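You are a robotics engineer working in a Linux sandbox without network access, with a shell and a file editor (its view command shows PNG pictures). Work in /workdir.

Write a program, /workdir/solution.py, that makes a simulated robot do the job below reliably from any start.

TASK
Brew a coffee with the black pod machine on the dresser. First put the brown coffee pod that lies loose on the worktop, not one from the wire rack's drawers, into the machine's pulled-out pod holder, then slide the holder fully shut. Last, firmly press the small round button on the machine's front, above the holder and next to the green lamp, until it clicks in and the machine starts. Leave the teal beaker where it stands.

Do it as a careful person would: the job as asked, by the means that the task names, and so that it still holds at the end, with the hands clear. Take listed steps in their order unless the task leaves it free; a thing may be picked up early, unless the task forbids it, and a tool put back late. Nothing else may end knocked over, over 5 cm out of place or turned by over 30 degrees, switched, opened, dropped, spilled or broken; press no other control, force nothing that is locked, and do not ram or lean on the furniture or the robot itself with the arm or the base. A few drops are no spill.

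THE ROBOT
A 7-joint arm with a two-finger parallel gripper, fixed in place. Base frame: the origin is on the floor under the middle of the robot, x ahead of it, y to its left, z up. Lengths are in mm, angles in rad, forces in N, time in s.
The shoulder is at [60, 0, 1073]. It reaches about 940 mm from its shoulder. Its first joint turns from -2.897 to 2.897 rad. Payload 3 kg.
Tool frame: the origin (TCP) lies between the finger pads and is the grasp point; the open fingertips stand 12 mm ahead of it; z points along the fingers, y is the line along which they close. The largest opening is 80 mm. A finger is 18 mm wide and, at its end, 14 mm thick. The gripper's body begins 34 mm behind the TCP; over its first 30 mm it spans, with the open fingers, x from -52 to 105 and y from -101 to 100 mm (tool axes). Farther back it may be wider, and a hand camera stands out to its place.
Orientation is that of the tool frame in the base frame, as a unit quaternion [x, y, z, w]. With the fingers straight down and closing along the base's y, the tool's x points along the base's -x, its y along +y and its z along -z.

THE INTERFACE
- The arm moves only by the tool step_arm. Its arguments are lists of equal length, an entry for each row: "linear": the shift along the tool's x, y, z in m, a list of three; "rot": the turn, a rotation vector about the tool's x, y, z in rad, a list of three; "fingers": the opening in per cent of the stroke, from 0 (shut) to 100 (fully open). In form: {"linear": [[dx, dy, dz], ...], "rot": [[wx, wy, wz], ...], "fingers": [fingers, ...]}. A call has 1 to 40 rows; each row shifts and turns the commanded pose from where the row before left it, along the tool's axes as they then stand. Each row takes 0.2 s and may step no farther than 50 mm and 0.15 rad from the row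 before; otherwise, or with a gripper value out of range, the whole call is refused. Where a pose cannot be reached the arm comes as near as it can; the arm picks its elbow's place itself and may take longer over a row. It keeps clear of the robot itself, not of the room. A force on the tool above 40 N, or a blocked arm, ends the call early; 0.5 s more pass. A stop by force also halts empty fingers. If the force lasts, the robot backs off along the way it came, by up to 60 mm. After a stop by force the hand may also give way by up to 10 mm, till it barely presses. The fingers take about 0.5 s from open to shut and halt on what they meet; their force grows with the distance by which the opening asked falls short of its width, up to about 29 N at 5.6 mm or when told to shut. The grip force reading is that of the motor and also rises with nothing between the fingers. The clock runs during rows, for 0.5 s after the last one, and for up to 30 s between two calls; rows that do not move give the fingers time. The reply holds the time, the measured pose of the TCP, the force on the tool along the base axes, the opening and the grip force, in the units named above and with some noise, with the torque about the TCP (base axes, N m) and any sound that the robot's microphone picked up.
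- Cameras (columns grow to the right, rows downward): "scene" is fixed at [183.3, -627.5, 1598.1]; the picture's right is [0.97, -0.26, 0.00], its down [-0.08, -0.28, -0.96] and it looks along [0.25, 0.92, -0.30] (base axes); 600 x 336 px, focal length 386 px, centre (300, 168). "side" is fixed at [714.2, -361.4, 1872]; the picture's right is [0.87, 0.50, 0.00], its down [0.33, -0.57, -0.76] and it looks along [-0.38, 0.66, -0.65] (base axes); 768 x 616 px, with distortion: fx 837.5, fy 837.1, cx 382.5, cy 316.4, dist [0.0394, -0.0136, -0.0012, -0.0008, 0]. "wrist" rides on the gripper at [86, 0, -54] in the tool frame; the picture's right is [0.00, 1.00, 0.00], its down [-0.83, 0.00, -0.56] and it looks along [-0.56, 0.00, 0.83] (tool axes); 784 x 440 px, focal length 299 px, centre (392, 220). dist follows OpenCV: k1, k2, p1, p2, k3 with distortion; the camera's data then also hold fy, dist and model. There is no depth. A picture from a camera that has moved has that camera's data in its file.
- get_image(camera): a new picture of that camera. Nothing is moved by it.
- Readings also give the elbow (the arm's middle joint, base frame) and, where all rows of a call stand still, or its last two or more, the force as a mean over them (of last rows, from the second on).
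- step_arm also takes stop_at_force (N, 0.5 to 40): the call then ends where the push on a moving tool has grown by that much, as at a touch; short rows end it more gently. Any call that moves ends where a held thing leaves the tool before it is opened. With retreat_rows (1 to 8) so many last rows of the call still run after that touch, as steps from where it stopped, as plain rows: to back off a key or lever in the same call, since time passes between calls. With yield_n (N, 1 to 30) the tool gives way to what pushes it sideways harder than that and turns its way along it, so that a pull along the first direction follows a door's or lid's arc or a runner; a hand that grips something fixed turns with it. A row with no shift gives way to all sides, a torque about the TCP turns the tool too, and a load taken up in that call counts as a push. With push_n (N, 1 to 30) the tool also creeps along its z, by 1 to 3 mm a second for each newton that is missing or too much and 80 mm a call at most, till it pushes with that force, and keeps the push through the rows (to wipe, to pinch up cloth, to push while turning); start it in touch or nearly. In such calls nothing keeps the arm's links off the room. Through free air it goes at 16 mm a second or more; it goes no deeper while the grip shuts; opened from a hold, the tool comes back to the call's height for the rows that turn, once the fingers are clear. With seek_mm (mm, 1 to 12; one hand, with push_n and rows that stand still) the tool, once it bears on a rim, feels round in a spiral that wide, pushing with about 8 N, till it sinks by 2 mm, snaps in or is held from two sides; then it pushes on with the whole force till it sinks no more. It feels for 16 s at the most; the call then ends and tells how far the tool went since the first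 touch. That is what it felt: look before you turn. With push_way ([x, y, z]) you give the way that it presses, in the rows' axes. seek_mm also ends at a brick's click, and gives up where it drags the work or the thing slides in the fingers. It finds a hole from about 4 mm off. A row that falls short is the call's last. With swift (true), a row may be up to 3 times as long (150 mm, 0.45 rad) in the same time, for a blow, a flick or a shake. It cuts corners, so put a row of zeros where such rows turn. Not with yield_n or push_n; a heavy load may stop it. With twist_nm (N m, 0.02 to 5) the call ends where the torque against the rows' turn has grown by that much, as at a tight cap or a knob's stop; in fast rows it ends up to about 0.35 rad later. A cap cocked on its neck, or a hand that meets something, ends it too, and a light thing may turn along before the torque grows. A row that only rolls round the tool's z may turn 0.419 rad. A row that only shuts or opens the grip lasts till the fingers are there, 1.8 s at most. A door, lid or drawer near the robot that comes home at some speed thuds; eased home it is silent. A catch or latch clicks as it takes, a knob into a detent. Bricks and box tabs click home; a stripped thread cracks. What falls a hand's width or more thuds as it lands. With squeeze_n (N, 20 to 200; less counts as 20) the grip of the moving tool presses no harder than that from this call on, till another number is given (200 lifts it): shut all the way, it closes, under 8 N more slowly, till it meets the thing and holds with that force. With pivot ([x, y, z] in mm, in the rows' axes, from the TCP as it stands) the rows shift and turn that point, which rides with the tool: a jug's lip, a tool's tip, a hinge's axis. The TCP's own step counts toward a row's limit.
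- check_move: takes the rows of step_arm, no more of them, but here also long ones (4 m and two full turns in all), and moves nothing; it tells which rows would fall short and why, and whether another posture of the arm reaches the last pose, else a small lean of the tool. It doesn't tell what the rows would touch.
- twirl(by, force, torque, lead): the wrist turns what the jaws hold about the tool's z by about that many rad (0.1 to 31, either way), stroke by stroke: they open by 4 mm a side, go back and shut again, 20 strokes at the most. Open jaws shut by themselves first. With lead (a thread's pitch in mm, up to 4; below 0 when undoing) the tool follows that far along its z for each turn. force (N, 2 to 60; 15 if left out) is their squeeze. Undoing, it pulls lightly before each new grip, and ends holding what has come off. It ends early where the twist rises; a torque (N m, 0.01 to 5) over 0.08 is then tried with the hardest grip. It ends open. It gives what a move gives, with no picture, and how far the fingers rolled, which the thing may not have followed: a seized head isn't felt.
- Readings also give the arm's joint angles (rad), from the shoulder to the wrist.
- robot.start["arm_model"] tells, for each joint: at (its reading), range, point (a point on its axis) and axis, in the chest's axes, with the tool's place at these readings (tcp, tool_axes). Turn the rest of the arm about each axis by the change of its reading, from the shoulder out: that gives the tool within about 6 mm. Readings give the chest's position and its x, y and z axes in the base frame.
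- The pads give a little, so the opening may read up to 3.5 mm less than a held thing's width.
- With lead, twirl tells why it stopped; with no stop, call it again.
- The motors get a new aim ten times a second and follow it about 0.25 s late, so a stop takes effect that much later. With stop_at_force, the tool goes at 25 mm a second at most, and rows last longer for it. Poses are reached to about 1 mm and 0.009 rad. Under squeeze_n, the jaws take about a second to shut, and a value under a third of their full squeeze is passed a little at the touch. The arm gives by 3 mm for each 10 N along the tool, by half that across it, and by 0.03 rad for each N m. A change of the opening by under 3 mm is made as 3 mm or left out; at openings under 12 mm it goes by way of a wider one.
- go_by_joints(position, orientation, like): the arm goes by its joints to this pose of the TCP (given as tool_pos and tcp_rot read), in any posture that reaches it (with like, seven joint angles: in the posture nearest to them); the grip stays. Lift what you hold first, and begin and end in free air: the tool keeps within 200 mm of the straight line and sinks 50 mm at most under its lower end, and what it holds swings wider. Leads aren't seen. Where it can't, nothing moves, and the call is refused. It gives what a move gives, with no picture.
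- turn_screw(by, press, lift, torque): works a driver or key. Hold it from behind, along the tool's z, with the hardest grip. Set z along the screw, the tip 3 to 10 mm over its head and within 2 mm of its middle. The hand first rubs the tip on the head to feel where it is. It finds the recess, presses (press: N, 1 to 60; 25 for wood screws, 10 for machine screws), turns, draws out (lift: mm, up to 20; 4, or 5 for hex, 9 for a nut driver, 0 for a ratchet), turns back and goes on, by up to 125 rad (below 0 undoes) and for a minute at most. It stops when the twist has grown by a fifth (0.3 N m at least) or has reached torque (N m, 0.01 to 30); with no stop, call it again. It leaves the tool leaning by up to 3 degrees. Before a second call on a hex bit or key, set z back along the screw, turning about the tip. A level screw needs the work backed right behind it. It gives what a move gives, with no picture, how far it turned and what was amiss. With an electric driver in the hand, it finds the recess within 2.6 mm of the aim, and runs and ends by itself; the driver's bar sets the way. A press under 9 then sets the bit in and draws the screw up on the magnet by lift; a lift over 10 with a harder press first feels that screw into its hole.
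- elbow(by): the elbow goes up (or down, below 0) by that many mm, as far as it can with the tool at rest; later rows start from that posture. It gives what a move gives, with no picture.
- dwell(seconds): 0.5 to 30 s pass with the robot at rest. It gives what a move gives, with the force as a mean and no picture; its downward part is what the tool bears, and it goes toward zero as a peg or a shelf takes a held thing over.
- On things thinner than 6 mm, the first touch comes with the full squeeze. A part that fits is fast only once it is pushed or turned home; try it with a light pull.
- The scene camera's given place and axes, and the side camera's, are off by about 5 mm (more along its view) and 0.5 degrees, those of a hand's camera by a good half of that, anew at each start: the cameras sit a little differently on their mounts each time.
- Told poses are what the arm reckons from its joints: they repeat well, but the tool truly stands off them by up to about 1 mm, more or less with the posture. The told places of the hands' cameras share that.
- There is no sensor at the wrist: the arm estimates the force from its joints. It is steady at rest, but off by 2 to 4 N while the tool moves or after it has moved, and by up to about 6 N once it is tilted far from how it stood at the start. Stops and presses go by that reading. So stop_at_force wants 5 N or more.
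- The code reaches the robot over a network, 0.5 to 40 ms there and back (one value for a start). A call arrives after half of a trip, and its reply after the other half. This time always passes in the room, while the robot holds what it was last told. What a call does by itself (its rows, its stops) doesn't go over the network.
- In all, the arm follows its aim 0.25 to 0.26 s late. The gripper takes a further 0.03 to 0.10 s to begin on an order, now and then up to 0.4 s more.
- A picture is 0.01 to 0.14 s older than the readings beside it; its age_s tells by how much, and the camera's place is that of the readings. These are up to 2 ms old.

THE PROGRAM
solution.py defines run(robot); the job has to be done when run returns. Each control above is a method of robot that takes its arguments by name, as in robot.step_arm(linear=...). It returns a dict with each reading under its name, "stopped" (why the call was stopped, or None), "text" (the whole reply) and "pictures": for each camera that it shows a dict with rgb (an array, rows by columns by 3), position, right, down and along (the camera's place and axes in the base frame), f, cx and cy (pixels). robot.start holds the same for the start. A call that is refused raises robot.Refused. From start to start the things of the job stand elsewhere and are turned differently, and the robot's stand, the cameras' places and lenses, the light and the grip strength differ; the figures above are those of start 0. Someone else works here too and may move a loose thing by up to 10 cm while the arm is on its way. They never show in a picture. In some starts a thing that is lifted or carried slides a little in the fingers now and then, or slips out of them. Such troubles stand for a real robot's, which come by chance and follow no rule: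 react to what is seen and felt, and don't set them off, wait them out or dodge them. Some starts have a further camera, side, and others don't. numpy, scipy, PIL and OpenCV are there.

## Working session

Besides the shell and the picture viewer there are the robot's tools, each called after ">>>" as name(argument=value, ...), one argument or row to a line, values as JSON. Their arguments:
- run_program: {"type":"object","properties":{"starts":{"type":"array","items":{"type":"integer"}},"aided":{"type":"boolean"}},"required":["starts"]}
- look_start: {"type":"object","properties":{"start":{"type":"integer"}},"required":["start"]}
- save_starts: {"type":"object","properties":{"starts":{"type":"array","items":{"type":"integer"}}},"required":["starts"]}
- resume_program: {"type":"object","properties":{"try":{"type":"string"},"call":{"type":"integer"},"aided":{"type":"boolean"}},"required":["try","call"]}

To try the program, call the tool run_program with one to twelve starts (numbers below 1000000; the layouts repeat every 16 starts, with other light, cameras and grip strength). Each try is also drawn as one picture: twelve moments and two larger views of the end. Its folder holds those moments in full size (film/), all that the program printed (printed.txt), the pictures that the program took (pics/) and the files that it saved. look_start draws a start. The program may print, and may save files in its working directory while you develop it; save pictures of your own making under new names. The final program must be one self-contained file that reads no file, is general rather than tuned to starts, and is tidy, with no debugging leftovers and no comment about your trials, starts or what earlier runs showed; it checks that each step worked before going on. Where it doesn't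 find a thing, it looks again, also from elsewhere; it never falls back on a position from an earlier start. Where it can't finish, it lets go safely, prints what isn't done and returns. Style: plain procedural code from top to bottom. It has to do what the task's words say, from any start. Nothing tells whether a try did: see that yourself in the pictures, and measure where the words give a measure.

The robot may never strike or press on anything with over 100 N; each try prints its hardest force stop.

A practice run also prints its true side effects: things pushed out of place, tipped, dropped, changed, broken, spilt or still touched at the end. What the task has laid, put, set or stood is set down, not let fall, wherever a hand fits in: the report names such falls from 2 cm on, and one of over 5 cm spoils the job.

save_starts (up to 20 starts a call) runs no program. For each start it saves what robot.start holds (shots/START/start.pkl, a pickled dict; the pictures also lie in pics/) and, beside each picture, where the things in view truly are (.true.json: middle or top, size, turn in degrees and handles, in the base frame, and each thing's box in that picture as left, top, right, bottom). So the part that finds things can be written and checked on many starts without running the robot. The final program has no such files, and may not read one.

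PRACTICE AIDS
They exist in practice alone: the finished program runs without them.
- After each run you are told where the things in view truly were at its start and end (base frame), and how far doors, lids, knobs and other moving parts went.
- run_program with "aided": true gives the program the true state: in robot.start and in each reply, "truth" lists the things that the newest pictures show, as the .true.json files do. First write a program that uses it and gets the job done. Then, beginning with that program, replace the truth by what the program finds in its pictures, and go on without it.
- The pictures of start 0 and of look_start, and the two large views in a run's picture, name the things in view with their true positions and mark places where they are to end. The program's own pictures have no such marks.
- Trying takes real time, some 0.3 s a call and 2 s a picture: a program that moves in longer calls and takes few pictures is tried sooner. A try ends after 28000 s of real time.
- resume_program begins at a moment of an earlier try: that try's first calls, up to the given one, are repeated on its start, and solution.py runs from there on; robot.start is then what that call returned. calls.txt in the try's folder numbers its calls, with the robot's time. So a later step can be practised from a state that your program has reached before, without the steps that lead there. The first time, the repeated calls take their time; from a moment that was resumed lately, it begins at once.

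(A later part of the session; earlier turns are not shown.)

>>> run_program(
  starts=[4002,4003,4004,4005,4006,4007,4008,4009,4011,4012,4013,4014],
)

```text
start 4002: the program ran to its end; ended at 84 s after 72 calls; force stops 0; side effects: none; picture: runs/046_start4002/film.png
truly, at the start (base frame, mm): coffee pod middle [318.0, 722.0, 925.0], turned 69.0 degrees; coffee machine holder top [426.0, 320.0, 1256.0], turned 180.0 degrees; pod holder middle [414.0, 320.0, 1268.0], slid to 85.0 (shut 0.0, open 85.0); coffee button middle [468.0, 290.0, 1344.0], slid to -0.0 (shut 0.0, open 3.0); mug middle [675.0, 84.0, 1536.0], turned -86.0 degrees; mug middle [673.0, 221.0, 1536.0], turned -93.0 degrees; pod coffee machine middle [620.0, 320.0, 1235.0], turned -90.0 degrees; espresso beaker middle [510.0, 320.0, 1154.0], turned 180.0 degrees; mug middle [676.0, 360.0, 1536.0], turned -84.0 degrees
truly, at the end (base frame, mm): coffee pod middle [520.0, 316.0, 1271.0], turned 31.0 degrees; coffee machine holder top [511.0, 320.0, 1256.0], turned 180.0 degrees; pod holder middle [499.0, 320.0, 1268.0], slid to 0.0 (shut 0.0, open 85.0); coffee button middle [468.0, 290.0, 1344.0], slid to -0.0 (shut 0.0, open 3.0); espresso beaker middle [510.0, 320.0, 1154.0], turned 180.0 degrees; pod coffee machine middle [620.0, 320.0, 1235.0], turned -90.0 degrees; mug middle [676.0, 360.0, 1536.0], turned -84.0 degrees; mug middle [673.0, 221.0, 1536.0], turned -93.0 degrees; coffee pod middle [480.0, 320.0, 1022.0], turned 180.0 degrees; coffee pod middle [480.0, 250.0, 1022.0], turned 180.0 degrees
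truly, parts that move: pod holder slides from 0 (shut) to 85 (open) mm: 85 at the start, 0 to 85 on the way, 0 at the end; coffee button slides from 0 (shut) to 3 (open) mm: -0 at the start, -0 to 3 on the way, -0 at the end; upper pod drawer slides from 0 (shut) to 200 (open) mm: 0 at the start, 0 to 0 on the way, 0 at the end; battery drawer slides from 0 (shut) to 394 (open) mm: 0 at the start, 0 to 0 on the way, 0 at the end; tea light drawer slides from 0 (shut) to 205 (open) mm: 0 at the start, 0 to 0 on the way, 0 at the end; clothes peg drawer slides from 0 (shut) to 205 (open) mm: 0 at the start, 0 to 0 on the way, 0 at the end; lower pod drawer slides from 0 (shut) to 200 (open) mm: 0 at the start, 0 to 0 on the way, 0 at the end
The coffee is brewing.

start 4003: the program ran to its end; ended at 80 s after 68 calls; force stops 0; side effects: none; picture: runs/046_start4003/film.png
truly, at the start (base frame, mm): coffee pod middle [652.0, 304.0, 925.0], turned -119.0 degrees; coffee machine holder top [726.0, 20.0, 1256.0], turned 180.0 degrees; pod holder middle [714.0, 20.0, 1268.0], slid to 85.0 (shut 0.0, open 85.0); coffee button middle [767.0, -10.0, 1344.0], slid to -0.0 (shut 0.0, open 3.0)
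truly, at the end (base frame, mm): coffee pod middle [808.0, 25.0, 1271.0], turned -137.0 degrees; coffee machine holder top [811.0, 20.0, 1256.0], turned 180.0 degrees; pod holder middle [799.0, 20.0, 1268.0], slid to 0.0 (shut 0.0, open 85.0); coffee button middle [768.0, -10.0, 1344.0], slid to -0.0 (shut 0.0, open 3.0); espresso beaker middle [810.0, 20.0, 1154.0], turned 180.0 degrees; pod coffee machine middle [920.0, 20.0, 1235.0], turned -90.0 degrees; mug middle [976.0, 60.0, 1536.0], turned -84.0 degrees; mug middle [973.0, -79.0, 1536.0], turned -93.0 degrees; coffee pod middle [780.0, 20.0, 1022.0], turned 180.0 degrees; coffee pod middle [780.0, -50.0, 1022.0], turned 180.0 degrees
truly, parts that move: pod holder slides from 0 (shut) to 85 (open) mm: 85 at the start, -0 to 85 on the way, 0 at the end; coffee button slides from 0 (shut) to 3 (open) mm: -0 at the start, -0 to 3 on the way, -0 at the end; upper pod drawer slides from 0 (shut) to 200 (open) mm: 0 at the start, 0 to 0 on the way, 0 at the end; tea light drawer slides from 0 (shut) to 205 (open) mm: 0 at the start, 0 to 0 on the way, 0 at the end; battery drawer slides from 0 (shut) to 394 (open) mm: 0 at the start, 0 to 0 on the way, 0 at the end; lower pod drawer slides from 0 (shut) to 200 (open) mm: 0 at the start, 0 to 0 on the way, 0 at the end
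The coffee is brewing.

start 4004: the program ran to its end; ended at 90 s after 78 calls; force stops 0; side effects: none; picture: runs/046_start4004/film.png
truly, at the start (base frame, mm): coffee pod middle [419.0, 368.0, 925.0], turned 162.0 degrees; coffee machine holder top [711.0, 174.0, 1256.0], turned -135.0 degrees; pod holder middle [703.0, 165.0, 1268.0], slid to 85.0 (shut 0.0, open 85.0); coffee button middle [762.0, 182.0, 1344.0], slid to -0.0 (shut 0.0, open 3.0)
truly, at the end (base frame, mm): coffee pod middle [778.0, 233.0, 1271.0], turned 153.0 degrees; coffee machine holder top [771.0, 234.0, 1256.0], turned -135.0 degrees; pod holder middle [763.0, 225.0, 1268.0], slid to 0.0 (shut 0.0, open 85.0); coffee button middle [762.0, 182.0, 1344.0], slid to -0.0 (shut 0.0, open 3.0); espresso beaker middle [771.0, 233.0, 1154.0], turned -135.0 degrees; pod coffee machine middle [849.0, 311.0, 1235.0], turned -45.0 degrees; mug middle [860.0, 379.0, 1536.0], turned -39.0 degrees; mug middle [956.0, 279.0, 1536.0], turned -48.0 degrees; coffee pod middle [750.0, 212.0, 1022.0], turned -135.0 degrees; coffee pod middle [799.0, 163.0, 1022.0], turned -135.0 degrees
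truly, parts that move: pod holder slides from 0 (shut) to 85 (open) mm: 85 at the start, -0 to 85 on the way, 0 at the end; coffee button slides from 0 (shut) to 3 (open) mm: -0 at the start, -0 to 3 on the way, -0 at the end; right china cupboard door turns from 0 (shut) to 100 (open) degrees: 0 at the start, 0 to 0 on the way, 0 at the end; tea light drawer slides from 0 (shut) to 205 (open) mm: 0 at the start, 0 to 0 on the way, 0 at the end; battery drawer slides from 0 (shut) to 394 (open) mm: 0 at the start, 0 to 0 on the way, 0 at the end; clothes peg drawer slides from 0 (shut) to 205 (open) mm: 0 at the start, 0 to 0 on the way, 0 at the end; upper pod drawer slides from 0 (shut) to 200 (open) mm: 0 at the start, 0 to 0 on the way, 0 at the end
The coffee is brewing.

start 4005: the program ran to its end; ended at 122 s after 109 calls; force stops 0; side effects: none; picture: runs/046_start4005/film.png
truly, at the start (base frame, mm): coffee pod middle [831.0, 216.0, 925.0], turned -130.0 degrees; coffee machine holder top [528.0, -146.0, 1256.0], turned 135.0 degrees; pod holder middle [519.0, -137.0, 1268.0], slid to 85.0 (shut 0.0, open 85.0); coffee button middle [536.0, -196.0, 1344.0], slid to -0.0 (shut 0.0, open 3.0)
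truly, at the end (base frame, mm): coffee pod middle [587.0, -204.0, 1271.0], turned -161.0 degrees; coffee machine holder top [588.0, -206.0, 1256.0], turned 135.0 degrees; pod holder middle [579.0, -197.0, 1268.0], slid to 0.0 (shut 0.0, open 85.0); coffee button middle [536.0, -196.0, 1344.0], slid to -0.0 (shut 0.0, open 3.0); espresso beaker middle [587.0, -205.0, 1154.0], turned 135.0 degrees; pod coffee machine middle [665.0, -283.0, 1235.0], turned -135.0 degrees; mug middle [732.0, -294.0, 1536.0], turned -129.0 degrees; mug middle [633.0, -390.0, 1536.0], turned -138.0 degrees; coffee pod middle [566.0, -184.0, 1022.0], turned 135.0 degrees; coffee pod middle [516.0, -233.0, 1022.0], turned 135.0 degrees
truly, parts that move: pod holder slides from 0 (shut) to 85 (open) mm: 85 at the start, -0 to 85 on the way, 0 at the end; coffee button slides from 0 (shut) to 3 (open) mm: -0 at the start, -0 to 3 on the way, -0 at the end; upper pod drawer slides from 0 (shut) to 200 (open) mm: 0 at the start, 0 to 0 on the way, 0 at the end; battery drawer slides from 0 (shut) to 394 (open) mm: 0 at the start, 0 to 0 on the way, 0 at the end; clothes peg drawer slides from 0 (shut) to 205 (open) mm: 0 at the start, 0 to 0 on the way, 0 at the end; tea light drawer slides from 0 (shut) to 205 (open) mm: 0 at the start, 0 to 0 on the way, 0 at the end; lower pod drawer slides from 0 (shut) to 200 (open) mm: 0 at the start, 0 to 0 on the way, 0 at the end
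The coffee is brewing.

start 4006: the program ran to its end; ended at 209 s after 208 calls; force stops 0; side effects: none; picture: runs/046_start4006/film.png
truly, at the start (base frame, mm): coffee pod middle [640.0, 179.0, 925.0], turned 30.0 degrees; coffee machine holder top [457.0, -75.0, 1256.0], turned 135.0 degrees; pod holder middle [448.0, -66.0, 1268.0], slid to 85.0 (shut 0.0, open 85.0); coffee button middle [465.0, -125.0, 1344.0], slid to -0.0 (shut 0.0, open 3.0); pod coffee machine middle [594.0, -212.0, 1235.0], turned -135.0 degrees; espresso beaker middle [516.0, -134.0, 1154.0], turned 135.0 degrees; mug middle [562.0, -319.0, 1536.0], turned -138.0 degrees
truly, at the end (base frame, mm): coffee pod middle [513.0, -137.0, 1271.0], turned 73.0 degrees; coffee machine holder top [517.0, -135.0, 1256.0], turned 135.0 degrees; pod holder middle [508.0, -126.0, 1268.0], slid to 0.0 (shut 0.0, open 85.0); coffee button middle [465.0, -126.0, 1344.0], slid to -0.0 (shut 0.0, open 3.0); espresso beaker middle [516.0, -134.0, 1154.0], turned 135.0 degrees; pod coffee machine middle [594.0, -212.0, 1235.0], turned -135.0 degrees; mug middle [562.0, -319.0, 1536.0], turned -138.0 degrees; coffee pod middle [495.0, -113.0, 1022.0], turned 135.0 degrees; coffee pod middle [445.0, -163.0, 1022.0], turned 135.0 degrees
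truly, parts that move: pod holder slides from 0 (shut) to 85 (open) mm: 85 at the start, -0 to 85 on the way, 0 at the end; coffee button slides from 0 (shut) to 3 (open) mm: -0 at the start, -0 to 3 on the way, -0 at the end; upper pod drawer slides from 0 (shut) to 200 (open) mm: 0 at the start, 0 to 0 on the way, 0 at the end; tea light drawer slides from 0 (shut) to 205 (open) mm: 0 at the start, 0 to 0 on the way, 0 at the end; battery drawer slides from 0 (shut) to 394 (open) mm: 0 at the start, 0 to 0 on the way, 0 at the end; lower pod drawer slides from 0 (shut) to 200 (open) mm: 0 at the start, 0 to 0 on the way, 0 at the end; clothes peg drawer slides from 0 (shut) to 205 (open) mm: 0 at the start, 0 to 0 on the way, 0 at the end; right china cupboard door turns from 0 (shut) to 100 (open) degrees: 0 at the start, 0 to 0 on the way, 0 at the end
The coffee is brewing.

start 4007: the program ran to its end; ended at 422 s after 419 calls; force stops 0; side effects: coffee pod h7 on the floor; picture: runs/046_start4007/film.png
truly, at the start (base frame, mm): coffee pod middle [658.0, 83.0, 925.0], turned 46.0 degrees; coffee machine holder top [626.0, -280.0, 1256.0], turned 180.0 degrees; pod holder middle [614.0, -280.0, 1268.0], slid to 85.0 (shut 0.0, open 85.0); coffee button middle [667.0, -310.0, 1344.0], slid to -0.0 (shut 0.0, open 3.0)
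truly, at the end (base frame, mm): coffee pod middle [467.0, 1081.0, 19.0], turned -52.0 degrees; coffee machine holder top [626.0, -280.0, 1256.0], turned 180.0 degrees; pod holder middle [614.0, -280.0, 1268.0], slid to 85.0 (shut 0.0, open 85.0); coffee button middle [667.0, -310.0, 1344.0], slid to -0.0 (shut 0.0, open 3.0); espresso beaker middle [710.0, -280.0, 1154.0], turned -180.0 degrees; pod coffee machine middle [820.0, -280.0, 1235.0], turned -90.0 degrees; coffee pod middle [680.0, -280.0, 1022.0], turned -180.0 degrees; coffee pod middle [680.0, -350.0, 1022.0], turned -180.0 degrees
truly, parts that move: pod holder slides from 0 (shut) to 85 (open) mm: 85 at the start, 85 to 85 on the way, 85 at the end; coffee button slides from 0 (shut) to 3 (open) mm: -0 at the start, -0 to -0 on the way, -0 at the end; upper pod drawer slides from 0 (shut) to 200 (open) mm: 0 at the start, 0 to 0 on the way, 0 at the end; tea light drawer slides from 0 (shut) to 205 (open) mm: 0 at the start, 0 to 0 on the way, -0 at the end; battery drawer slides from 0 (shut) to 394 (open) mm: 0 at the start, 0 to 0 on the way, 0 at the end; clothes peg drawer slides from 0 (shut) to 205 (open) mm: 0 at the start, 0 to 0 on the way, 0 at the end; right china cupboard door turns from 0 (shut) to 100 (open) degrees: 0 at the start, 0 to 0 on the way, 0 at the end
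Not done: the pod isn't in the holder, the holder isn't shut and the machine isn't started.

start 4008: the program ran to its end; ended at 85 s after 69 calls; force stops 0; side effects: none; picture: runs/046_start4008/film.png
truly, at the start (base frame, mm): coffee pod middle [142.0, 763.0, 925.0], turned 166.0 degrees; coffee machine holder top [499.0, 457.0, 1256.0], turned -135.0 degrees; pod holder middle [490.0, 448.0, 1268.0], slid to 85.0 (shut 0.0, open 85.0); coffee button middle [550.0, 465.0, 1344.0], slid to -0.0 (shut 0.0, open 3.0)
truly, at the end (base frame, mm): coffee pod middle [565.0, 514.0, 1271.0], turned 142.0 degrees; coffee machine holder top [559.0, 517.0, 1256.0], turned -135.0 degrees; pod holder middle [551.0, 508.0, 1268.0], slid to 0.0 (shut 0.0, open 85.0); coffee button middle [550.0, 465.0, 1344.0], slid to -0.0 (shut 0.0, open 3.0); espresso beaker middle [559.0, 516.0, 1154.0], turned -135.0 degrees; pod coffee machine middle [636.0, 594.0, 1235.0], turned -45.0 degrees; mug middle [648.0, 662.0, 1536.0], turned -39.0 degrees; mug middle [743.0, 562.0, 1536.0], turned -48.0 degrees; coffee pod middle [537.0, 495.0, 1022.0], turned -135.0 degrees; coffee pod middle [587.0, 445.0, 1022.0], turned -135.0 degrees
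truly, parts that move: pod holder slides from 0 (shut) to 85 (open) mm: 85 at the start, -0 to 85 on the way, 0 at the end; coffee button slides from 0 (shut) to 3 (open) mm: -0 at the start, -0 to 3 on the way, -0 at the end; upper pod drawer slides from 0 (shut) to 200 (open) mm: 0 at the start, 0 to 0 on the way, 0 at the end; battery drawer slides from 0 (shut) to 394 (open) mm: 0 at the start, 0 to 0 on the way, 0 at the end; clothes peg drawer slides from 0 (shut) to 205 (open) mm: 0 at the start, 0 to 0 on the way, 0 at the end; tea light drawer slides from 0 (shut) to 205 (open) mm: 0 at the start, 0 to 0 on the way, 0 at the end; lower pod drawer slides from 0 (shut) to 200 (open) mm: 0 at the start, 0 to 0 on the way, 0 at the end; teaspoon drawer slides from 0 (shut) to 394 (open) mm: 0 at the start, 0 to 0 on the way, 0 at the end
The coffee is brewing.

start 4009: the program ran to its end; ended at 82 s after 71 calls; force stops 0; side effects: none; picture: runs/046_start4009/film.png
truly, at the start (base frame, mm): coffee pod middle [781.0, -238.0, 925.0], turned 70.0 degrees; coffee machine holder top [527.0, -499.0, 1256.0], turned 135.0 degrees; pod holder middle [519.0, -490.0, 1268.0], slid to 85.0 (shut 0.0, open 85.0); coffee button middle [536.0, -550.0, 1344.0], slid to -0.0 (shut 0.0, open 3.0)
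truly, at the end (base frame, mm): coffee pod middle [582.0, -562.0, 1271.0], turned 58.0 degrees; coffee machine holder top [588.0, -559.0, 1256.0], turned 135.0 degrees; pod holder middle [579.0, -551.0, 1268.0], slid to 0.0 (shut 0.0, open 85.0); coffee button middle [536.0, -550.0, 1344.0], slid to -0.0 (shut 0.0, open 3.0); espresso beaker middle [587.0, -559.0, 1154.0], turned 135.0 degrees; pod coffee machine middle [665.0, -636.0, 1235.0], turned -135.0 degrees; mug middle [732.0, -648.0, 1536.0], turned -129.0 degrees; mug middle [633.0, -743.0, 1536.0], turned -138.0 degrees; coffee pod middle [566.0, -537.0, 1022.0], turned 135.0 degrees; coffee pod middle [516.0, -587.0, 1022.0], turned 135.0 degrees
truly, parts that move: pod holder slides from 0 (shut) to 85 (open) mm: 85 at the start, -0 to 85 on the way, 0 at the end; coffee button slides from 0 (shut) to 3 (open) mm: -0 at the start, -0 to 3 on the way, -0 at the end; upper pod drawer slides from 0 (shut) to 200 (open) mm: 0 at the start, 0 to 0 on the way, 0 at the end; tea light drawer slides from 0 (shut) to 205 (open) mm: 0 at the start, 0 to 0 on the way, 0 at the end; battery drawer slides from 0 (shut) to 394 (open) mm: 0 at the start, 0 to 0 on the way, 0 at the end; clothes peg drawer slides from 0 (shut) to 205 (open) mm: 0 at the start, 0 to 0 on the way, 0 at the end; lower pod drawer slides from 0 (shut) to 200 (open) mm: 0 at the start, 0 to 0 on the way, 0 at the end
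The coffee is brewing.

start 4011: the program ran to its end; ended at 181 s after 214 calls; force stops 0; side effects: none; picture: runs/046_start4011/film.png
truly, at the start (base frame, mm): coffee pod middle [158.0, 506.0, 925.0], turned -166.0 degrees; coffee machine holder top [570.0, 245.0, 1256.0], turned -135.0 degrees; pod holder middle [561.0, 236.0, 1268.0], slid to 85.0 (shut 0.0, open 85.0); coffee button middle [620.0, 253.0, 1344.0], slid to -0.0 (shut 0.0, open 3.0)
truly, at the end (base frame, mm): coffee pod middle [196.0, -40.0, 65.0], turned -50.0 degrees; coffee machine holder top [570.0, 245.0, 1256.0], turned -135.0 degrees; pod holder middle [561.0, 236.0, 1268.0], slid to 85.0 (shut 0.0, open 85.0); coffee button middle [620.0, 253.0, 1344.0], slid to -0.0 (shut 0.0, open 3.0); espresso beaker middle [629.0, 304.0, 1154.0], turned -135.0 degrees; pod coffee machine middle [707.0, 382.0, 1235.0], turned -45.0 degrees; mug middle [718.0, 450.0, 1536.0], turned -39.0 degrees; mug middle [814.0, 350.0, 1536.0], turned -48.0 degrees; coffee pod middle [608.0, 283.0, 1022.0], turned -135.0 degrees; coffee pod middle [658.0, 233.0, 1022.0], turned -135.0 degrees
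truly, parts that move: pod holder slides from 0 (shut) to 85 (open) mm: 85 at the start, 85 to 85 on the way, 85 at the end; coffee button slides from 0 (shut) to 3 (open) mm: -0 at the start, -0 to -0 on the way, -0 at the end; upper pod drawer slides from 0 (shut) to 200 (open) mm: 0 at the start, 0 to 0 on the way, 0 at the end; battery drawer slides from 0 (shut) to 394 (open) mm: 0 at the start, 0 to 0 on the way, 0 at the end; clothes peg drawer slides from 0 (shut) to 205 (open) mm: 0 at the start, 0 to 0 on the way, 0 at the end; tea light drawer slides from 0 (shut) to 205 (open) mm: 0 at the start, 0 to 0 on the way, 0 at the end; lower pod drawer slides from 0 (shut) to 200 (open) mm: 0 at the start, 0 to 0 on the way, 0 at the end; right china cupboard door turns from 0 (shut) to 100 (open) degrees: 0 at the start, 0 to 0 on the way, 0 at the end
Not done: the pod isn't in the holder, the holder isn't shut and the machine isn't started.

start 4012: the program ran to its end; ended at 80 s after 68 calls; force stops 0; side effects: none; picture: runs/046_start4012/film.png
truly, at the start (base frame, mm): coffee pod middle [109.0, 791.0, 925.0], turned -18.0 degrees; coffee machine holder top [499.0, 528.0, 1256.0], turned -135.0 degrees; pod holder middle [490.0, 519.0, 1268.0], slid to 85.0 (shut 0.0, open 85.0); coffee button middle [550.0, 536.0, 1344.0], slid to -0.0 (shut 0.0, open 3.0)
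truly, at the end (base frame, mm): coffee pod middle [562.0, 586.0, 1271.0], turned -39.0 degrees; coffee machine holder top [559.0, 588.0, 1256.0], turned -135.0 degrees; pod holder middle [551.0, 579.0, 1268.0], slid to 0.0 (shut 0.0, open 85.0); coffee button middle [550.0, 536.0, 1344.0], slid to -0.0 (shut 0.0, open 3.0); espresso beaker middle [559.0, 587.0, 1154.0], turned -135.0 degrees; pod coffee machine middle [636.0, 665.0, 1235.0], turned -45.0 degrees; mug middle [648.0, 732.0, 1536.0], turned -39.0 degrees; mug middle [743.0, 633.0, 1536.0], turned -48.0 degrees; coffee pod middle [537.0, 566.0, 1022.0], turned -135.0 degrees; coffee pod middle [587.0, 516.0, 1022.0], turned -135.0 degrees
truly, parts that move: pod holder slides from 0 (shut) to 85 (open) mm: 85 at the start, -0 to 85 on the way, 0 at the end; coffee button slides from 0 (shut) to 3 (open) mm: -0 at the start, -0 to 3 on the way, -0 at the end; upper pod drawer slides from 0 (shut) to 200 (open) mm: 0 at the start, 0 to 0 on the way, 0 at the end; battery drawer slides from 0 (shut) to 394 (open) mm: 0 at the start, 0 to 0 on the way, 0 at the end; clothes peg drawer slides from 0 (shut) to 205 (open) mm: 0 at the start, 0 to 0 on the way, 0 at the end; tea light drawer slides from 0 (shut) to 205 (open) mm: 0 at the start, 0 to 0 on the way, 0 at the end; lower pod drawer slides from 0 (shut) to 200 (open) mm: 0 at the start, 0 to 0 on the way, 0 at the end
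The coffee is brewing.

start 4013: the program ran to its end; ended at 80 s after 65 calls; force stops 0; side effects: none; picture: runs/046_start4013/film.png
truly, at the start (base frame, mm): coffee pod middle [765.0, 288.0, 925.0], turned -28.0 degrees; coffee machine holder top [528.0, -75.0, 1256.0], turned 135.0 degrees; pod holder middle [519.0, -66.0, 1268.0], slid to 85.0 (shut 0.0, open 85.0); coffee button middle [536.0, -125.0, 1344.0], slid to -0.0 (shut 0.0, open 3.0); mug middle [537.0, -418.0, 1536.0], turned -131.0 degrees; mug middle [633.0, -319.0, 1536.0], turned -138.0 degrees; mug middle [535.0, -420.0, 1766.0], turned -131.0 degrees; pod coffee machine middle [665.0, -212.0, 1235.0], turned -135.0 degrees; mug middle [732.0, -223.0, 1536.0], turned -129.0 degrees; mug middle [636.0, -318.0, 1766.0], turned -134.0 degrees; teacup cupboard door middle [584.0, -251.0, 1824.0], turned to 0.0 degrees (shut 0.0, open 100.0)
truly, at the end (base frame, mm): coffee pod middle [587.0, -127.0, 1271.0], turned -55.0 degrees; coffee machine holder top [588.0, -135.0, 1256.0], turned 135.0 degrees; pod holder middle [579.0, -126.0, 1268.0], slid to 0.0 (shut 0.0, open 85.0); coffee button middle [536.0, -126.0, 1344.0], slid to -0.0 (shut 0.0, open 3.0); espresso beaker middle [587.0, -134.0, 1154.0], turned 135.0 degrees; pod coffee machine middle [665.0, -212.0, 1235.0], turned -135.0 degrees; mug middle [732.0, -223.0, 1536.0], turned -129.0 degrees; mug middle [633.0, -319.0, 1536.0], turned -138.0 degrees; coffee pod middle [566.0, -113.0, 1022.0], turned 135.0 degrees; coffee pod middle [516.0, -163.0, 1022.0], turned 135.0 degrees
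truly, parts that move: pod holder slides from 0 (shut) to 85 (open) mm: 85 at the start, -0 to 85 on the way, 0 at the end; coffee button slides from 0 (shut) to 3 (open) mm: -0 at the start, -0 to 3 on the way, -0 at the end; teacup cupboard door turns from 0 (shut) to 100 (open) degrees: 0 at the start, 0 to 0 on the way, 0 at the end; upper pod drawer slides from 0 (shut) to 200 (open) mm: 0 at the start, 0 to 0 on the way, 0 at the end; battery drawer slides from 0 (shut) to 394 (open) mm: 0 at the start, 0 to 0 on the way, 0 at the end; tea light drawer slides from 0 (shut) to 205 (open) mm: 0 at the start, 0 to 0 on the way, 0 at the end; clothes peg drawer slides from 0 (shut) to 205 (open) mm: 0 at the start, 0 to 0 on the way, 0 at the end; lower pod drawer slides from 0 (shut) to 200 (open) mm: 0 at the start, 0 to 0 on the way, 0 at the end
The coffee is brewing.

start 4014: the program ran to its end; ended at 82 s after 74 calls; force stops 0; side effects: none; picture: runs/046_start4014/film.png
truly, at the start (base frame, mm): coffee pod middle [673.0, -486.0, 925.0], turned 102.0 degrees; coffee machine holder top [370.0, -476.0, 1256.0], turned 90.0 degrees; pod holder middle [370.0, -463.0, 1268.0], slid to 85.0 (shut 0.0, open 85.0); coffee button middle [340.0, -517.0, 1344.0], slid to -0.0 (shut 0.0, open 3.0)
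truly, at the end (base frame, mm): coffee pod middle [372.0, -556.0, 1271.0], turned 73.0 degrees; coffee machine holder top [370.0, -561.0, 1256.0], turned 90.0 degrees; pod holder middle [370.0, -548.0, 1268.0], slid to 0.0 (shut 0.0, open 85.0); coffee button middle [340.0, -517.0, 1344.0], slid to -0.0 (shut 0.0, open 3.0); espresso beaker middle [370.0, -560.0, 1154.0], turned 90.0 degrees; pod coffee machine middle [370.0, -670.0, 1235.0], turned -180.0 degrees; mug middle [410.0, -726.0, 1536.0], turned -174.0 degrees; mug middle [272.0, -723.0, 1536.0], turned 177.0 degrees; coffee pod middle [370.0, -530.0, 1022.0], turned 90.0 degrees; coffee pod middle [300.0, -530.0, 1022.0], turned 90.0 degrees
truly, parts that move: pod holder slides from 0 (shut) to 85 (open) mm: 85 at the start, -0 to 85 on the way, 0 at the end; coffee button slides from 0 (shut) to 3 (open) mm: -0 at the start, -0 to 3 on the way, -0 at the end; upper pod drawer slides from 0 (shut) to 200 (open) mm: 0 at the start, 0 to 0 on the way, 0 at the end; tea light drawer slides from 0 (shut) to 205 (open) mm: 0 at the start, 0 to 0 on the way, 0 at the end; battery drawer slides from 0 (shut) to 394 (open) mm: 0 at the start, 0 to 0 on the way, 0 at the end; lower pod drawer slides from 0 (shut) to 200 (open) mm: 0 at the start, 0 to 0 on the way, 0 at the end
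The coffee is brewing.
```

```bash
cd /workdir; ls; ls runs | tail -30; diff solution.py dev/good_v7.py && echo same; wc -l solution.py main.py
```

```text
__pycache__
c1.png
c2.png
c3.png
dev
m_scene.png
m_side.png
m_wrist.png
main.py
pics
runs
shots
solution.py
start0
039_start3016
039_start3017
039_start3018
039_start3019
039_start3020
039_start3021
039_start3022
039_start3023
039_start3024
039_start3025
039_start3026
039_start3027
040_start3021
041_start3023
042_start3021
043_start3021
044_start3021
045_start3023
046_start4002
046_start4003
046_start4004
046_start4005
046_start4006
046_start4007
046_start4008
046_start4009
046_start4011
046_start4012
046_start4013
046_start4014
same
  975 solution.py
  997 main.py
 1972 total
```

```bash
cd /workdir; sed -n 1,520p solution.py
```

```text
"""Brew a coffee: put the loose pod into the holder, slide the holder shut, press the button.

Lengths are in mm. Once the machine is found, all places are in its frame: the origin is the middle
of the pulled-out holder's floor, x points into the machine, y to its left and z up.
"""
import itertools
from functools import partial
from types import SimpleNamespace

import cv2
import numpy as np
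from scipy.ndimage import map_coordinates
from scipy.spatial.transform import Rotation

# The machine.
BUTTON = np.array([39.5, -30.0, 88.0])
BUTTON_RADIUS = 9.0
LAMP = np.array([44.0, 40.0, 88.0])
BEAKER = np.array([84.0, 0.0, -102.0])
PLATE = np.array([[-42, 32.8, -6], [-42, 32.8, 41], [-42, -32.8, 41], [-42, -32.8, -6]])
TAB_TIP = np.array([-70.0, 0.0, 17.0])
HOLDER_TRAVEL = 85.0
HOLDER_DEPTH = 32.0

# The dresser it stands on, and what is in the way there, as boxes given by two corners.
WORKTOP_LEVEL = -346.0
WORKTOP_CORNERS = np.array([[-137, -330], [450, 1300]], float)
FURNITURE = np.array([
    [[-1, -135, -346], [385, 135, -166]],    # wire rack
    [[-22, -45, -346], [8, 45, -190]],       # its handles
    [[19, -75, -166], [370, 75, -145]],      # drip tray
    [[39, -72, -145], [370, 72, 124]],       # machine and beaker
    [[-70, -34, -9], [45, 34, 39]],          # holder
    [[154, 146, -346], [450, 1300, 800]],    # china cupboard
    [[119, 287, -280], [160, 327, -242]],    # its knobs
    [[119, 540, -280], [160, 580, -242]],
    [[119, 793, -280], [160, 833, -242]],
    [[119, 630, -150], [160, 745, 50]],
    [[150, -330, 165], [450, 170, 800]],     # wall cabinet
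], float)

# The pod: circles round its axis as (radius, height over its middle).
POD_CIRCLES = np.array([[22.5, 15], [22.5, 12], [19.5, 12], [15.5, -15]])
POD_RADIUS = 22.5
POD_HEIGHT = 30.0
POD_LYING_TILT = np.radians(75)

# The hand, in tool axes.
HAND_BOXES = np.array([
    [[-10, -54, -34], [10, 54, 12]],         # fingers
    [[-26, -101, -65], [26, 103, -34]],      # body
    [[-35, -101, -110], [35, 103, -65]],
    [[-52, -24, -90], [105, 24, -44]],       # camera and connector
    [[-55, -92, -150], [55, 55, -100]],      # flange
], float)
SHOULDER_OFFSET = np.array([60.0, 0.0, 0.0])
UPPER_ARM, FOREARM, FOREARM_BEND, WRIST_OFFSET, WRIST_HEIGHT, ARM_RADIUS = 327.0, 393.0, 65.0, 88.0, 207.0, 62.0
PAD_EDGE = np.array([[11.1, 8.0, 9.1], [11.1, 8.0, -4.5], [-6.6, 8.0, -4.5]])
FINGER_REACH = 14.7
OPEN, SHUT = 100, 0

UP = np.array([0.0, 0.0, 1.0])
GRIP_TILT = np.radians(25)
PUT_TILTS = np.radians([25, 12, 0, -15, -32, -48])
PICK_TILTS = np.radians([25, 12, 0, -15, -32, -48, -60])
GRIP_HEIGHT = 17.5
CARRY_HEIGHT = 84.0


# ---------------------------------------------------------------- geometry

def turn_about_z(angle):
    return Rotation.from_rotvec([0, 0, angle]).as_matrix()


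def hand_axes(yaw, tilt):
    """Tool axes with the fingers leaning forward from straight down by tilt, facing along yaw."""
    s, c = np.sin(tilt), np.cos(tilt)
    return turn_about_z(yaw) @ np.array([[-c, 0, s], [0, 1, 0], [-s, 0, -c]])


def grid(*ranges):
    return np.array(list(itertools.product(*ranges)), float)


def circle(centre, axis, radius, count=24):
    first = np.cross(axis, [0, 1, 0] if abs(axis[1]) < 0.9 else [1, 0, 0])
    first = first / np.linalg.norm(first)
    angle = np.linspace(0, 2 * np.pi, count + 1)[:, None]
    return centre + radius * (np.cos(angle) * first + np.sin(angle) * np.cross(axis, first))


def outline(corners, step):
    """Points along a line through the corners, each paired with a point 1 mm further along it."""
    pairs = []
    for a, b in zip(corners[:-1], corners[1:]):
        length = np.linalg.norm(b - a)
        count = max(1, round(length / step))
        points = a + np.outer((np.arange(count) + 0.5) / count, b - a)
        pairs.append(np.stack([points, points + (b - a) / length], 1))
    return np.concatenate(pairs)


def box_surface(low, high, step=14):
    points = grid(*[np.linspace(a, b, 2 + int((b - a) / step)) for a, b in zip(low, high)])
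    return points[((points == low) | (points == high)).any(1)]


HAND_POINTS = np.concatenate([box_surface(*box) for box in HAND_BOXES])


def square_to(direction, vector):
    """The unit vector square to the direction that is nearest to the vector."""
    rest = vector - (vector @ direction) * direction
    return rest / np.linalg.norm(rest)


def furniture_distance(points):
    beyond = np.maximum(FURNITURE[:, None, 0] - points, points - FURNITURE[:, None, 1])
    return (np.linalg.norm(np.maximum(beyond, 0), axis=-1) + np.minimum(beyond.max(-1), 0)).min()


def clearance(arm, position, axes):
    """Least distance of hand and forearm from the furniture; below zero inside it.

    The elbow is up, but may swing to either side when the hand is turned far round.
    """
    knuckle = position - WRIST_HEIGHT * axes[:, 2]
    wrist = knuckle + WRIST_OFFSET * square_to(axes[:, 2], arm.shoulder + 250 * UP - knuckle)
    reach = np.linalg.norm(wrist - arm.shoulder)
    outward = (wrist - arm.shoulder) / reach
    along = min(UPPER_ARM, (UPPER_ARM ** 2 - FOREARM ** 2 + reach ** 2) / (2 * reach))
    up = square_to(outward, UP)
    left = np.cross(up, outward)
    swing = 0.35 * max(0, 0.3 - axes[:, 1] @ left)
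    links = [np.linspace(knuckle, wrist, 3)]
    for angle in {swing, -swing}:
        side = np.cos(angle) * up + np.sin(angle) * left
        elbow = arm.shoulder + along * outward + np.sqrt(UPPER_ARM ** 2 - along ** 2) * side
        bend = elbow + 0.3 * (wrist - elbow) + FOREARM_BEND * square_to((wrist - elbow) / FOREARM, side)
        links += [np.linspace(wrist, bend, 7), np.linspace(bend, elbow, 4)]
    return min(furniture_distance(position + HAND_POINTS @ axes.T), furniture_distance(np.vstack(links)) - ARM_RADIUS)


def climb(score, start, steps, rounds):
    """Pattern search for the highest score, which rates an array of guesses at once."""
    best, steps = np.array(start, float), np.array(steps, float)
    moves = grid(*[(0, -1, 1)] * len(best))
    for _ in range(rounds):
        for _ in range(12):
            scores = score(best + moves * steps)
            pick = np.argmax(scores)
            best = best + moves[pick] * steps
            if pick == 0:
                break
        steps = steps / 2
    return best, scores[pick]


# ---------------------------------------------------------------- motion

FRONT_VIEW = (np.array([-75.0, 0, 115]), hand_axes(0, np.radians(30)))
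OVER_HOLDER = (np.array([-4.0, 0, CARRY_HEIGHT]), hand_axes(0, GRIP_TILT))
OVER_TAB = (np.array([-105.0, 0, CARRY_HEIGHT]), hand_axes(0, np.radians(45)))
BEFORE_TAB = (np.array([-105.0, 0, 19]), OVER_TAB[1])
HAND_CLEAR = (np.array([-160.0, 0, 150]), hand_axes(0, np.radians(20)))


def tool_pose(arm):
    axes = Rotation.from_quat(arm.reading["tcp_rot"]).as_matrix()
    return (np.array(arm.reading["tool_pos"]) - arm.origin) @ arm.axes, arm.axes.T @ axes


def outward_yaw(arm, place):
    return np.arctan2(*(place - arm.shoulder)[1::-1])


def between(start, goal, step, turn):
    """Poses that lead straight from start to goal, no more than step and turn apart."""
    shift = np.asarray(goal[0]) - start[0]
    twist = Rotation.from_matrix(start[1].T @ goal[1]).as_rotvec()
    count = int(np.ceil(max(1, np.linalg.norm(shift) / step, np.linalg.norm(twist) / turn)))
    return [(start[0] + shift * k / count, start[1] @ Rotation.from_rotvec(twist * k / count).as_matrix())
            for k in range(1, count + 1)]


def rows_for(start, poses, fingers):
    linear, rot = [], []
    for before, after in zip([start] + poses, poses):
        linear.append(((after[0] - before[0]) @ before[1] / 1000).tolist())
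        rot.append(Rotation.from_matrix(before[1].T @ after[1]).as_rotvec().tolist())
    return {"linear": linear, "rot": rot, "fingers": [fingers] * len(poses)}


def through(start, stations, step, turn):
    poses = [start]
    for station in stations:
        poses += between(poses[-1], station, step, turn)
    return poses[1:]


def move(arm, position, axes, step=28, settle=1, via=(), **options):
    """Go straight to the pose, or by way of the poses via, step mm a row; tell whether the hand got there."""
    poses = through(tool_pose(arm), [*via, (position, axes)], step, 0.12)
    poses += poses[-1:] * settle
    arm.heard = ""
    for first in range(0, len(poses), 40):
        rows = rows_for(tool_pose(arm), poses[first:first + 40], arm.fingers)
        try:
            arm.reading = arm.robot.step_arm(**rows, **options)
        except arm.robot.Refused:
            return False
        arm.heard += " ".join(line for line in arm.reading["text"].splitlines() if line.startswith("heard"))
        if arm.reading["stopped"]:
            return False
    return np.linalg.norm(tool_pose(arm)[0] - position) < 5


def raise_elbow(arm):
    """Keep the elbow from drifting sideways, where it would use up the shoulder's range."""
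    if abs(arm.reading["joint angles"][2]) > 0.35:
        arm.reading = arm.robot.elbow(by=200)


def set_fingers(arm, opening):
    arm.fingers = opening
    arm.reading = arm.robot.step_arm(linear=[[0, 0, 0]] * 3, rot=[[0, 0, 0]] * 3, fingers=[opening] * 3)


def in_reach(arm, stations):
    start = tool_pose(arm)
    rows = rows_for(start, through(start, stations, 200, 0.6), arm.fingers)
    try:
        return "would fall short" not in arm.robot.check_move(**rows)
    except arm.robot.Refused:
        return False


def plan_route(arm, position, axes, beyond=()):
    """Stations that lead to the pose clear of the furniture, with the poses beyond in reach too."""
    start, goal = tool_pose(arm), (np.asarray(position, float), axes)
    if clearance(arm, *goal) < 0:
        return None
    needed = min(15, clearance(arm, *start) - 1, clearance(arm, *goal) - 1)
    routes = [[goal]]
    for x in (-60, -120, -190):
        back = [(np.array([min(x, p[0]), p[1], p[2]]), r) for p, r in (start, goal)]
        high, low = sorted((start, goal), key=lambda pose: -pose[0][2])
        corner = (np.array([min(x, low[0][0]), low[0][1], high[0][2]]), low[1])
        routes += [[corner, goal], [back[1], goal], [back[0], back[1], goal], [back[0], corner, back[1], goal]]
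    clear = (route for route in routes
             if all(clearance(arm, *pose) >= needed for pose in through(start, route, 20, 0.15)))
    return next((route for route in itertools.islice(clear, 2) if in_reach(arm, route + list(beyond))), None)


def glide(arm, position, axes, step=28):
    """Go straight to the pose, slowly and feeling for a touch wherever the furniture is near."""
    poses = between(tool_pose(arm), (position, axes), 10, 0.06)
    for tight, stretch in itertools.groupby(poses, lambda pose: clearance(arm, *pose) < 12):
        care = {"step": 3, "stop_at_force": 12} if tight else {"step": step}
        if not move(arm, *list(stretch)[-1], **care):
            return False
    return True


def travel(arm, position, axes, step=28):
    route = plan_route(arm, position, axes)
    if route is None:
        return False
    arm.trail += through(tool_pose(arm), route, 500, 1.0)
    if not all(glide(arm, *station, step=step) for station in route):
        return False
    raise_elbow(arm)
    return True


def back_out(arm):
    """Retrace the hand's way until the machine's front is within reach again, which unwinds the arm."""
    for (x, y, z), axes in arm.trail[::-1]:
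        if plan_route(arm, *FRONT_VIEW):
            break
        travel(arm, [x, y, max(z, WORKTOP_LEVEL + 80)], axes)
    arm.trail.clear()


# ---------------------------------------------------------------- pictures

def project(view, points):
    offset = np.asarray(points, float) - view["position"]
    depth = np.maximum(offset @ view["along"], 1.0)
    return np.stack([view["f"] * (offset @ view["right"]) / depth + view["cx"],
                     view["f"] * (offset @ view["down"]) / depth + view["cy"]], -1)


def rays(view, pixels):
    x, y = (pixels[..., :1] - view["cx"]) / view["f"], (pixels[..., 1:] - view["cy"]) / view["f"]
    return x * view["right"] + y * view["down"] + view["along"]


def reframed(view, origin, axes):
    moved = {name: np.asarray(view[name]) @ axes for name in ("right", "down", "along")}
    return {**view, **moved, "position": (np.asarray(view["position"]) - origin) @ axes}


def look(arm):
    """A picture of the hand camera, with the camera's corrected place in the working frame."""
    view = reframed(arm.robot.get_image(camera="wrist")["pictures"]["wrist"], arm.origin, arm.axes)
    position, axes = tool_pose(arm)
    view["position"] = view["position"] + axes @ arm.mount
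    view["finger_row"] = int(project(view, position + axes @ [14, 0, 14])[1])
    return view


def red_shade(view, blur):
    return cv2.GaussianBlur(np.log(view["rgb"][..., 0].astype(np.float32) + 12), (0, 0), blur)


def edge_score(view, shade, edges, blur):
    """How clearly the picture is brighter on the right of the edges than on their left, up to 1."""
    pixels = project(view, edges)
    at, along = pixels[..., 0, :], pixels[..., 1, :] - pixels[..., 0, :]
    across = 1.3 * blur * along[..., ::-1] * [-1, 1] / (np.linalg.norm(along, axis=-1, keepdims=True) + 1e-9)
    right, left = (map_coordinates(shade, [p[..., 1], p[..., 0]], order=1, mode="nearest")
                   for p in (at + across, at - across))
    return np.tanh(1.5 * (right - left)).mean(-1)


def mount_error(view, pose, width):
    """Where the hand camera truly sits, in tool axes, from the edges of the finger pads."""
    pad = PAD_EDGE + [0, width / 2, 0]
    edges = np.concatenate([outline(pad * [1, -1, 1], 1), outline(pad[::-1], 1)])
    guesses = grid(*[np.arange(-9, 9.1, 1.5)] * 3)
    for blur in (3, 1):
        shade = red_shade(view, blur)

        def score(shifts):
            return edge_score(view, shade, pose[0] + (edges - shifts[:, None, None]) @ pose[1].T, blur)

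        shift, quality = climb(score, guesses[np.argmax(score(guesses))], [blur / 3] * 3, 3)
        guesses = shift[None]
    return shift, quality


# ---------------------------------------------------------------- finding the machine

def teal_blobs(view):
    """Middles and areas of the teal patches in a picture."""
    red, green, blue = cv2.GaussianBlur(view["rgb"].astype(np.float32), (0, 0), 1).transpose(2, 0, 1)
    teal = (green > 1.45 * red + 8) & (blue > 1.3 * red + 8) & (green > 0.8 * blue)
    _, _, stats, middles = cv2.connectedComponentsWithStats(teal.astype(np.uint8))
    return [(middle, area) for middle, area in zip(middles[1:], stats[1:, cv2.CC_STAT_AREA]) if area >= 25]


def find_beaker(views):
    """The point where the sight lines of two beaker-sized teal patches meet best."""
    sightings = [(view, middle, area) for view in views for middle, area in teal_blobs(view)]
    best, best_rating = None, 0
    for pair in itertools.combinations(sightings, 2):
        eyes = np.array([view["position"] for view, _, _ in pair], float)
        lines = np.array([rays(view, middle) for view, middle, _ in pair])
        if np.linalg.norm(np.cross(*(lines / np.linalg.norm(lines, axis=1, keepdims=True)))) < 0.15:
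            continue
        depths = np.linalg.lstsq(lines.T * [1, -1], eyes[1] - eyes[0], rcond=None)[0]
        ends = eyes + depths[:, None] * lines
        areas = [area * (depth / view["f"]) ** 2 for (view, _, area), depth in zip(pair, depths)]
        gap = np.linalg.norm(ends[0] - ends[1])
        if depths.min() > 100 and gap < 50 and 400 < min(areas) and max(areas) < 16000:
            rating = min(areas) / (gap + 15)
            if rating > best_rating:
                best, best_rating = ends.mean(0), rating
    return best


BUTTON_EDGE = outline(circle(BUTTON, np.array([1.0, 0, 0]), BUTTON_RADIUS, 16), 4)
PLATE_EDGE = outline(PLATE, 4)


def placed(edges, guesses):
    """The edges for each guess of the button's place and the machine's yaw."""
    turns = Rotation.from_rotvec(np.outer(guesses[:, 3], UP)).as_matrix()
    edges = np.broadcast_to(edges - BUTTON, (len(guesses),) + edges.shape[-3:])
    return np.einsum("gij,gnkj->gnki", turns, edges) + guesses[:, None, None, :3]


def refine_machine(views, guesses, from_front, turning=True):
    """Improve the best guess of (button x, y, z, yaw, slide); None unless button and plate show there.

    The plate has a dark ground only from the front. With such a view last, the slide is fitted too.
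    """
    for blur in (3, 1.8, 1):
        shaded = [(view, red_shade(view, blur)) for view in views]

        def scores(trials):
            button = placed(BUTTON_EDGE, trials)
            plate = placed(PLATE_EDGE + trials[:, 4, None, None, None] * [1, 0, 0], trials)
            return np.array([np.mean([edge_score(*pair, button, blur) for pair in shaded], 0),
                             np.mean([edge_score(*pair, plate, blur) for pair in shaded[-1 if from_front else 0:]], 0)])

        steps = np.array([0.7, 0.7, 0.7, 0.01 * turning, 0.7 * from_front]) * blur
        start = guesses[np.argmax(scores(guesses).sum(0))]
        guesses = climb(lambda trials: [2, 1] @ scores(trials), start, steps, 4)[0][None]
    button_score, plate_score = scores(guesses)[:, 0]
    return guesses[0] if button_score > 0.55 and plate_score > (0.45 if from_front else 0.2) else None


def search_machine(views, beaker, heading):
    """Look for the button above the beaker, then for the yaw at which the plate shows below it."""
    spots = beaker + (BUTTON - BEAKER) * UP + grid(range(-80, 81, 4), range(-80, 81, 4), range(-20, 69, 4))
    guesses = np.c_[spots, np.tile([heading, 0], (len(spots), 1))]
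    edges = placed(BUTTON_EDGE[::2], guesses)
    scores = np.min([edge_score(view, red_shade(view, 3), edges, 3) for view in views], 0)
    yaws = heading + np.radians(np.arange(-70, 71, 2))
    guesses = [[*spot, yaw, 0] for spot in spots[np.argsort(-scores)[:40]] for yaw in yaws
               if np.linalg.norm((spot + turn_about_z(yaw) @ (BEAKER - BUTTON) - beaker)[:2]) < 30]
    return refine_machine(views, np.array(guesses), from_front=False) if guesses else None


def set_frame(arm, origin, axes):
    arm.origin, arm.axes = origin, axes
    arm.shoulder = (SHOULDER_OFFSET + arm.reading["chest position"] - origin) @ axes


def adopt_frame(arm, fit):
    """Make the fitted machine's frame the working frame."""
    axes = turn_about_z(fit[3])
    set_frame(arm, arm.origin + arm.axes @ (fit[:3] - axes @ BUTTON), arm.axes @ axes)
    arm.slide = fit[4]


def survey_machine(arm, turning):
    """Measure the machine's place and its holder's slide from both sides and from the front."""
    views = []
    for side in (1, -1):
        if travel(arm, [-130, 60 * side, 140], hand_axes(-0.25 * side, np.radians(30))):
            views.append(look(arm))
    if not views or not travel(arm, *FRONT_VIEW):
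        return False
    views.append(look(arm))
    yaws = np.radians(np.arange(-10, 11, 2)) if turning else [0]
    shifts = grid(range(-12, 25, 4), range(-8, 9, 4), [0], yaws, np.arange(0, HOLDER_TRAVEL + 1, 5))
    fit = refine_machine(views, np.r_[BUTTON, 0, 0] + shifts, from_front=True, turning=turning)
    if fit is not None:
        adopt_frame(arm, fit)
    return fit is not None


def calibrated_look(arm):
    """Measure from the finger pads where the hand camera sits, and give the picture with that place."""
    view, pose = look(arm), tool_pose(arm)
    shift, quality = mount_error(view, pose, arm.reading["width"])
    if quality > 0.5:
        arm.mount = arm.mount + shift
        view["position"] = view["position"] + pose[1] @ shift
    return view


def sight_beaker(arm):
    """The beaker's rough place, from the first pictures or else from a look round."""
    home = tool_pose(arm)[0]
    views = [reframed(view, arm.origin, arm.axes) for view in arm.robot.start["pictures"].values()]
    beaker = find_beaker(views)
    for yaw in (0.0, 0.6, -0.6, 1.2, -1.2):
        if beaker is None:
            move(arm, home, hand_axes(np.arctan2(home[1], home[0]) + yaw, np.radians(20)))
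            views.append(look(arm))
            beaker = find_beaker(views)
    return beaker


def locate_machine(arm):
    """Go toward the beaker and find the machine above it, from further sides if need be."""
    beaker = sight_beaker(arm)
    if beaker is None:
        return False
    for swings in ((-0.22, 0.22), (0.25, -0.15), (-0.2, -0.55), (0.2, 0.55)):
        heading, views = outward_yaw(arm, beaker), []
        for swing in swings:
            place = beaker + turn_about_z(heading + swing) @ [-270, 0, 270]
            move(arm, place, hand_axes(heading + swing, np.radians(30)))
            raise_elbow(arm)
            views.append(calibrated_look(arm))
        nearer = find_beaker(views)
        if nearer is None:
            continue
        beaker = nearer
        fit = search_machine(views, beaker, heading)
        if fit is not None:
            adopt_frame(arm, fit)
            if survey_machine(arm, turning=True):
                return True
            set_frame(arm, np.zeros(3), np.eye(3))
    return False


# ---------------------------------------------------------------- seeing the pod

def resting_pod(tilt, x, y, heading=0):
    """Middle and axis of a pod that rests on the worktop, its lid tilted toward the heading."""
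    axis = turn_about_z(heading) @ [np.sin(tilt), 0, np.cos(tilt)]
    lowest = min(height * np.cos(tilt) - radius * abs(np.sin(tilt)) for radius, height in POD_CIRCLES)
    return np.array([x, y, WORKTOP_LEVEL - lowest]), axis


def brownness(view):
    red, _, blue = cv2.GaussianBlur(view["rgb"].astype(np.float32), (0, 0), 0.9).transpose(2, 0, 1)
    return (red - blue) / (red + blue + 20)


def open_worktop(view):
    """The pixels that show the worktop with no furniture in the way."""
    height, width = view["rgb"].shape[:2]
    eye, lines = view["position"], rays(view, np.dstack(np.meshgrid(np.arange(width), np.arange(height)))) + 1e-9
    depth = (WORKTOP_LEVEL - eye[2]) / lines[..., 2]
    hits = eye[:2] + depth[..., None] * lines[..., :2]
    free = (depth > 0) & (hits > WORKTOP_CORNERS[0]).all(-1) & (hits < WORKTOP_CORNERS[1]).all(-1)
    free[view["finger_row"]:] = False
    lines, depth, unhidden = lines[free], depth[free], True
    for low, high in FURNITURE:
        a, b = (low - 2 - eye) / lines, (high + 2 - eye) / lines
        enter, leave = np.minimum(a, b).max(-1), np.maximum(a, b).min(-1)
```

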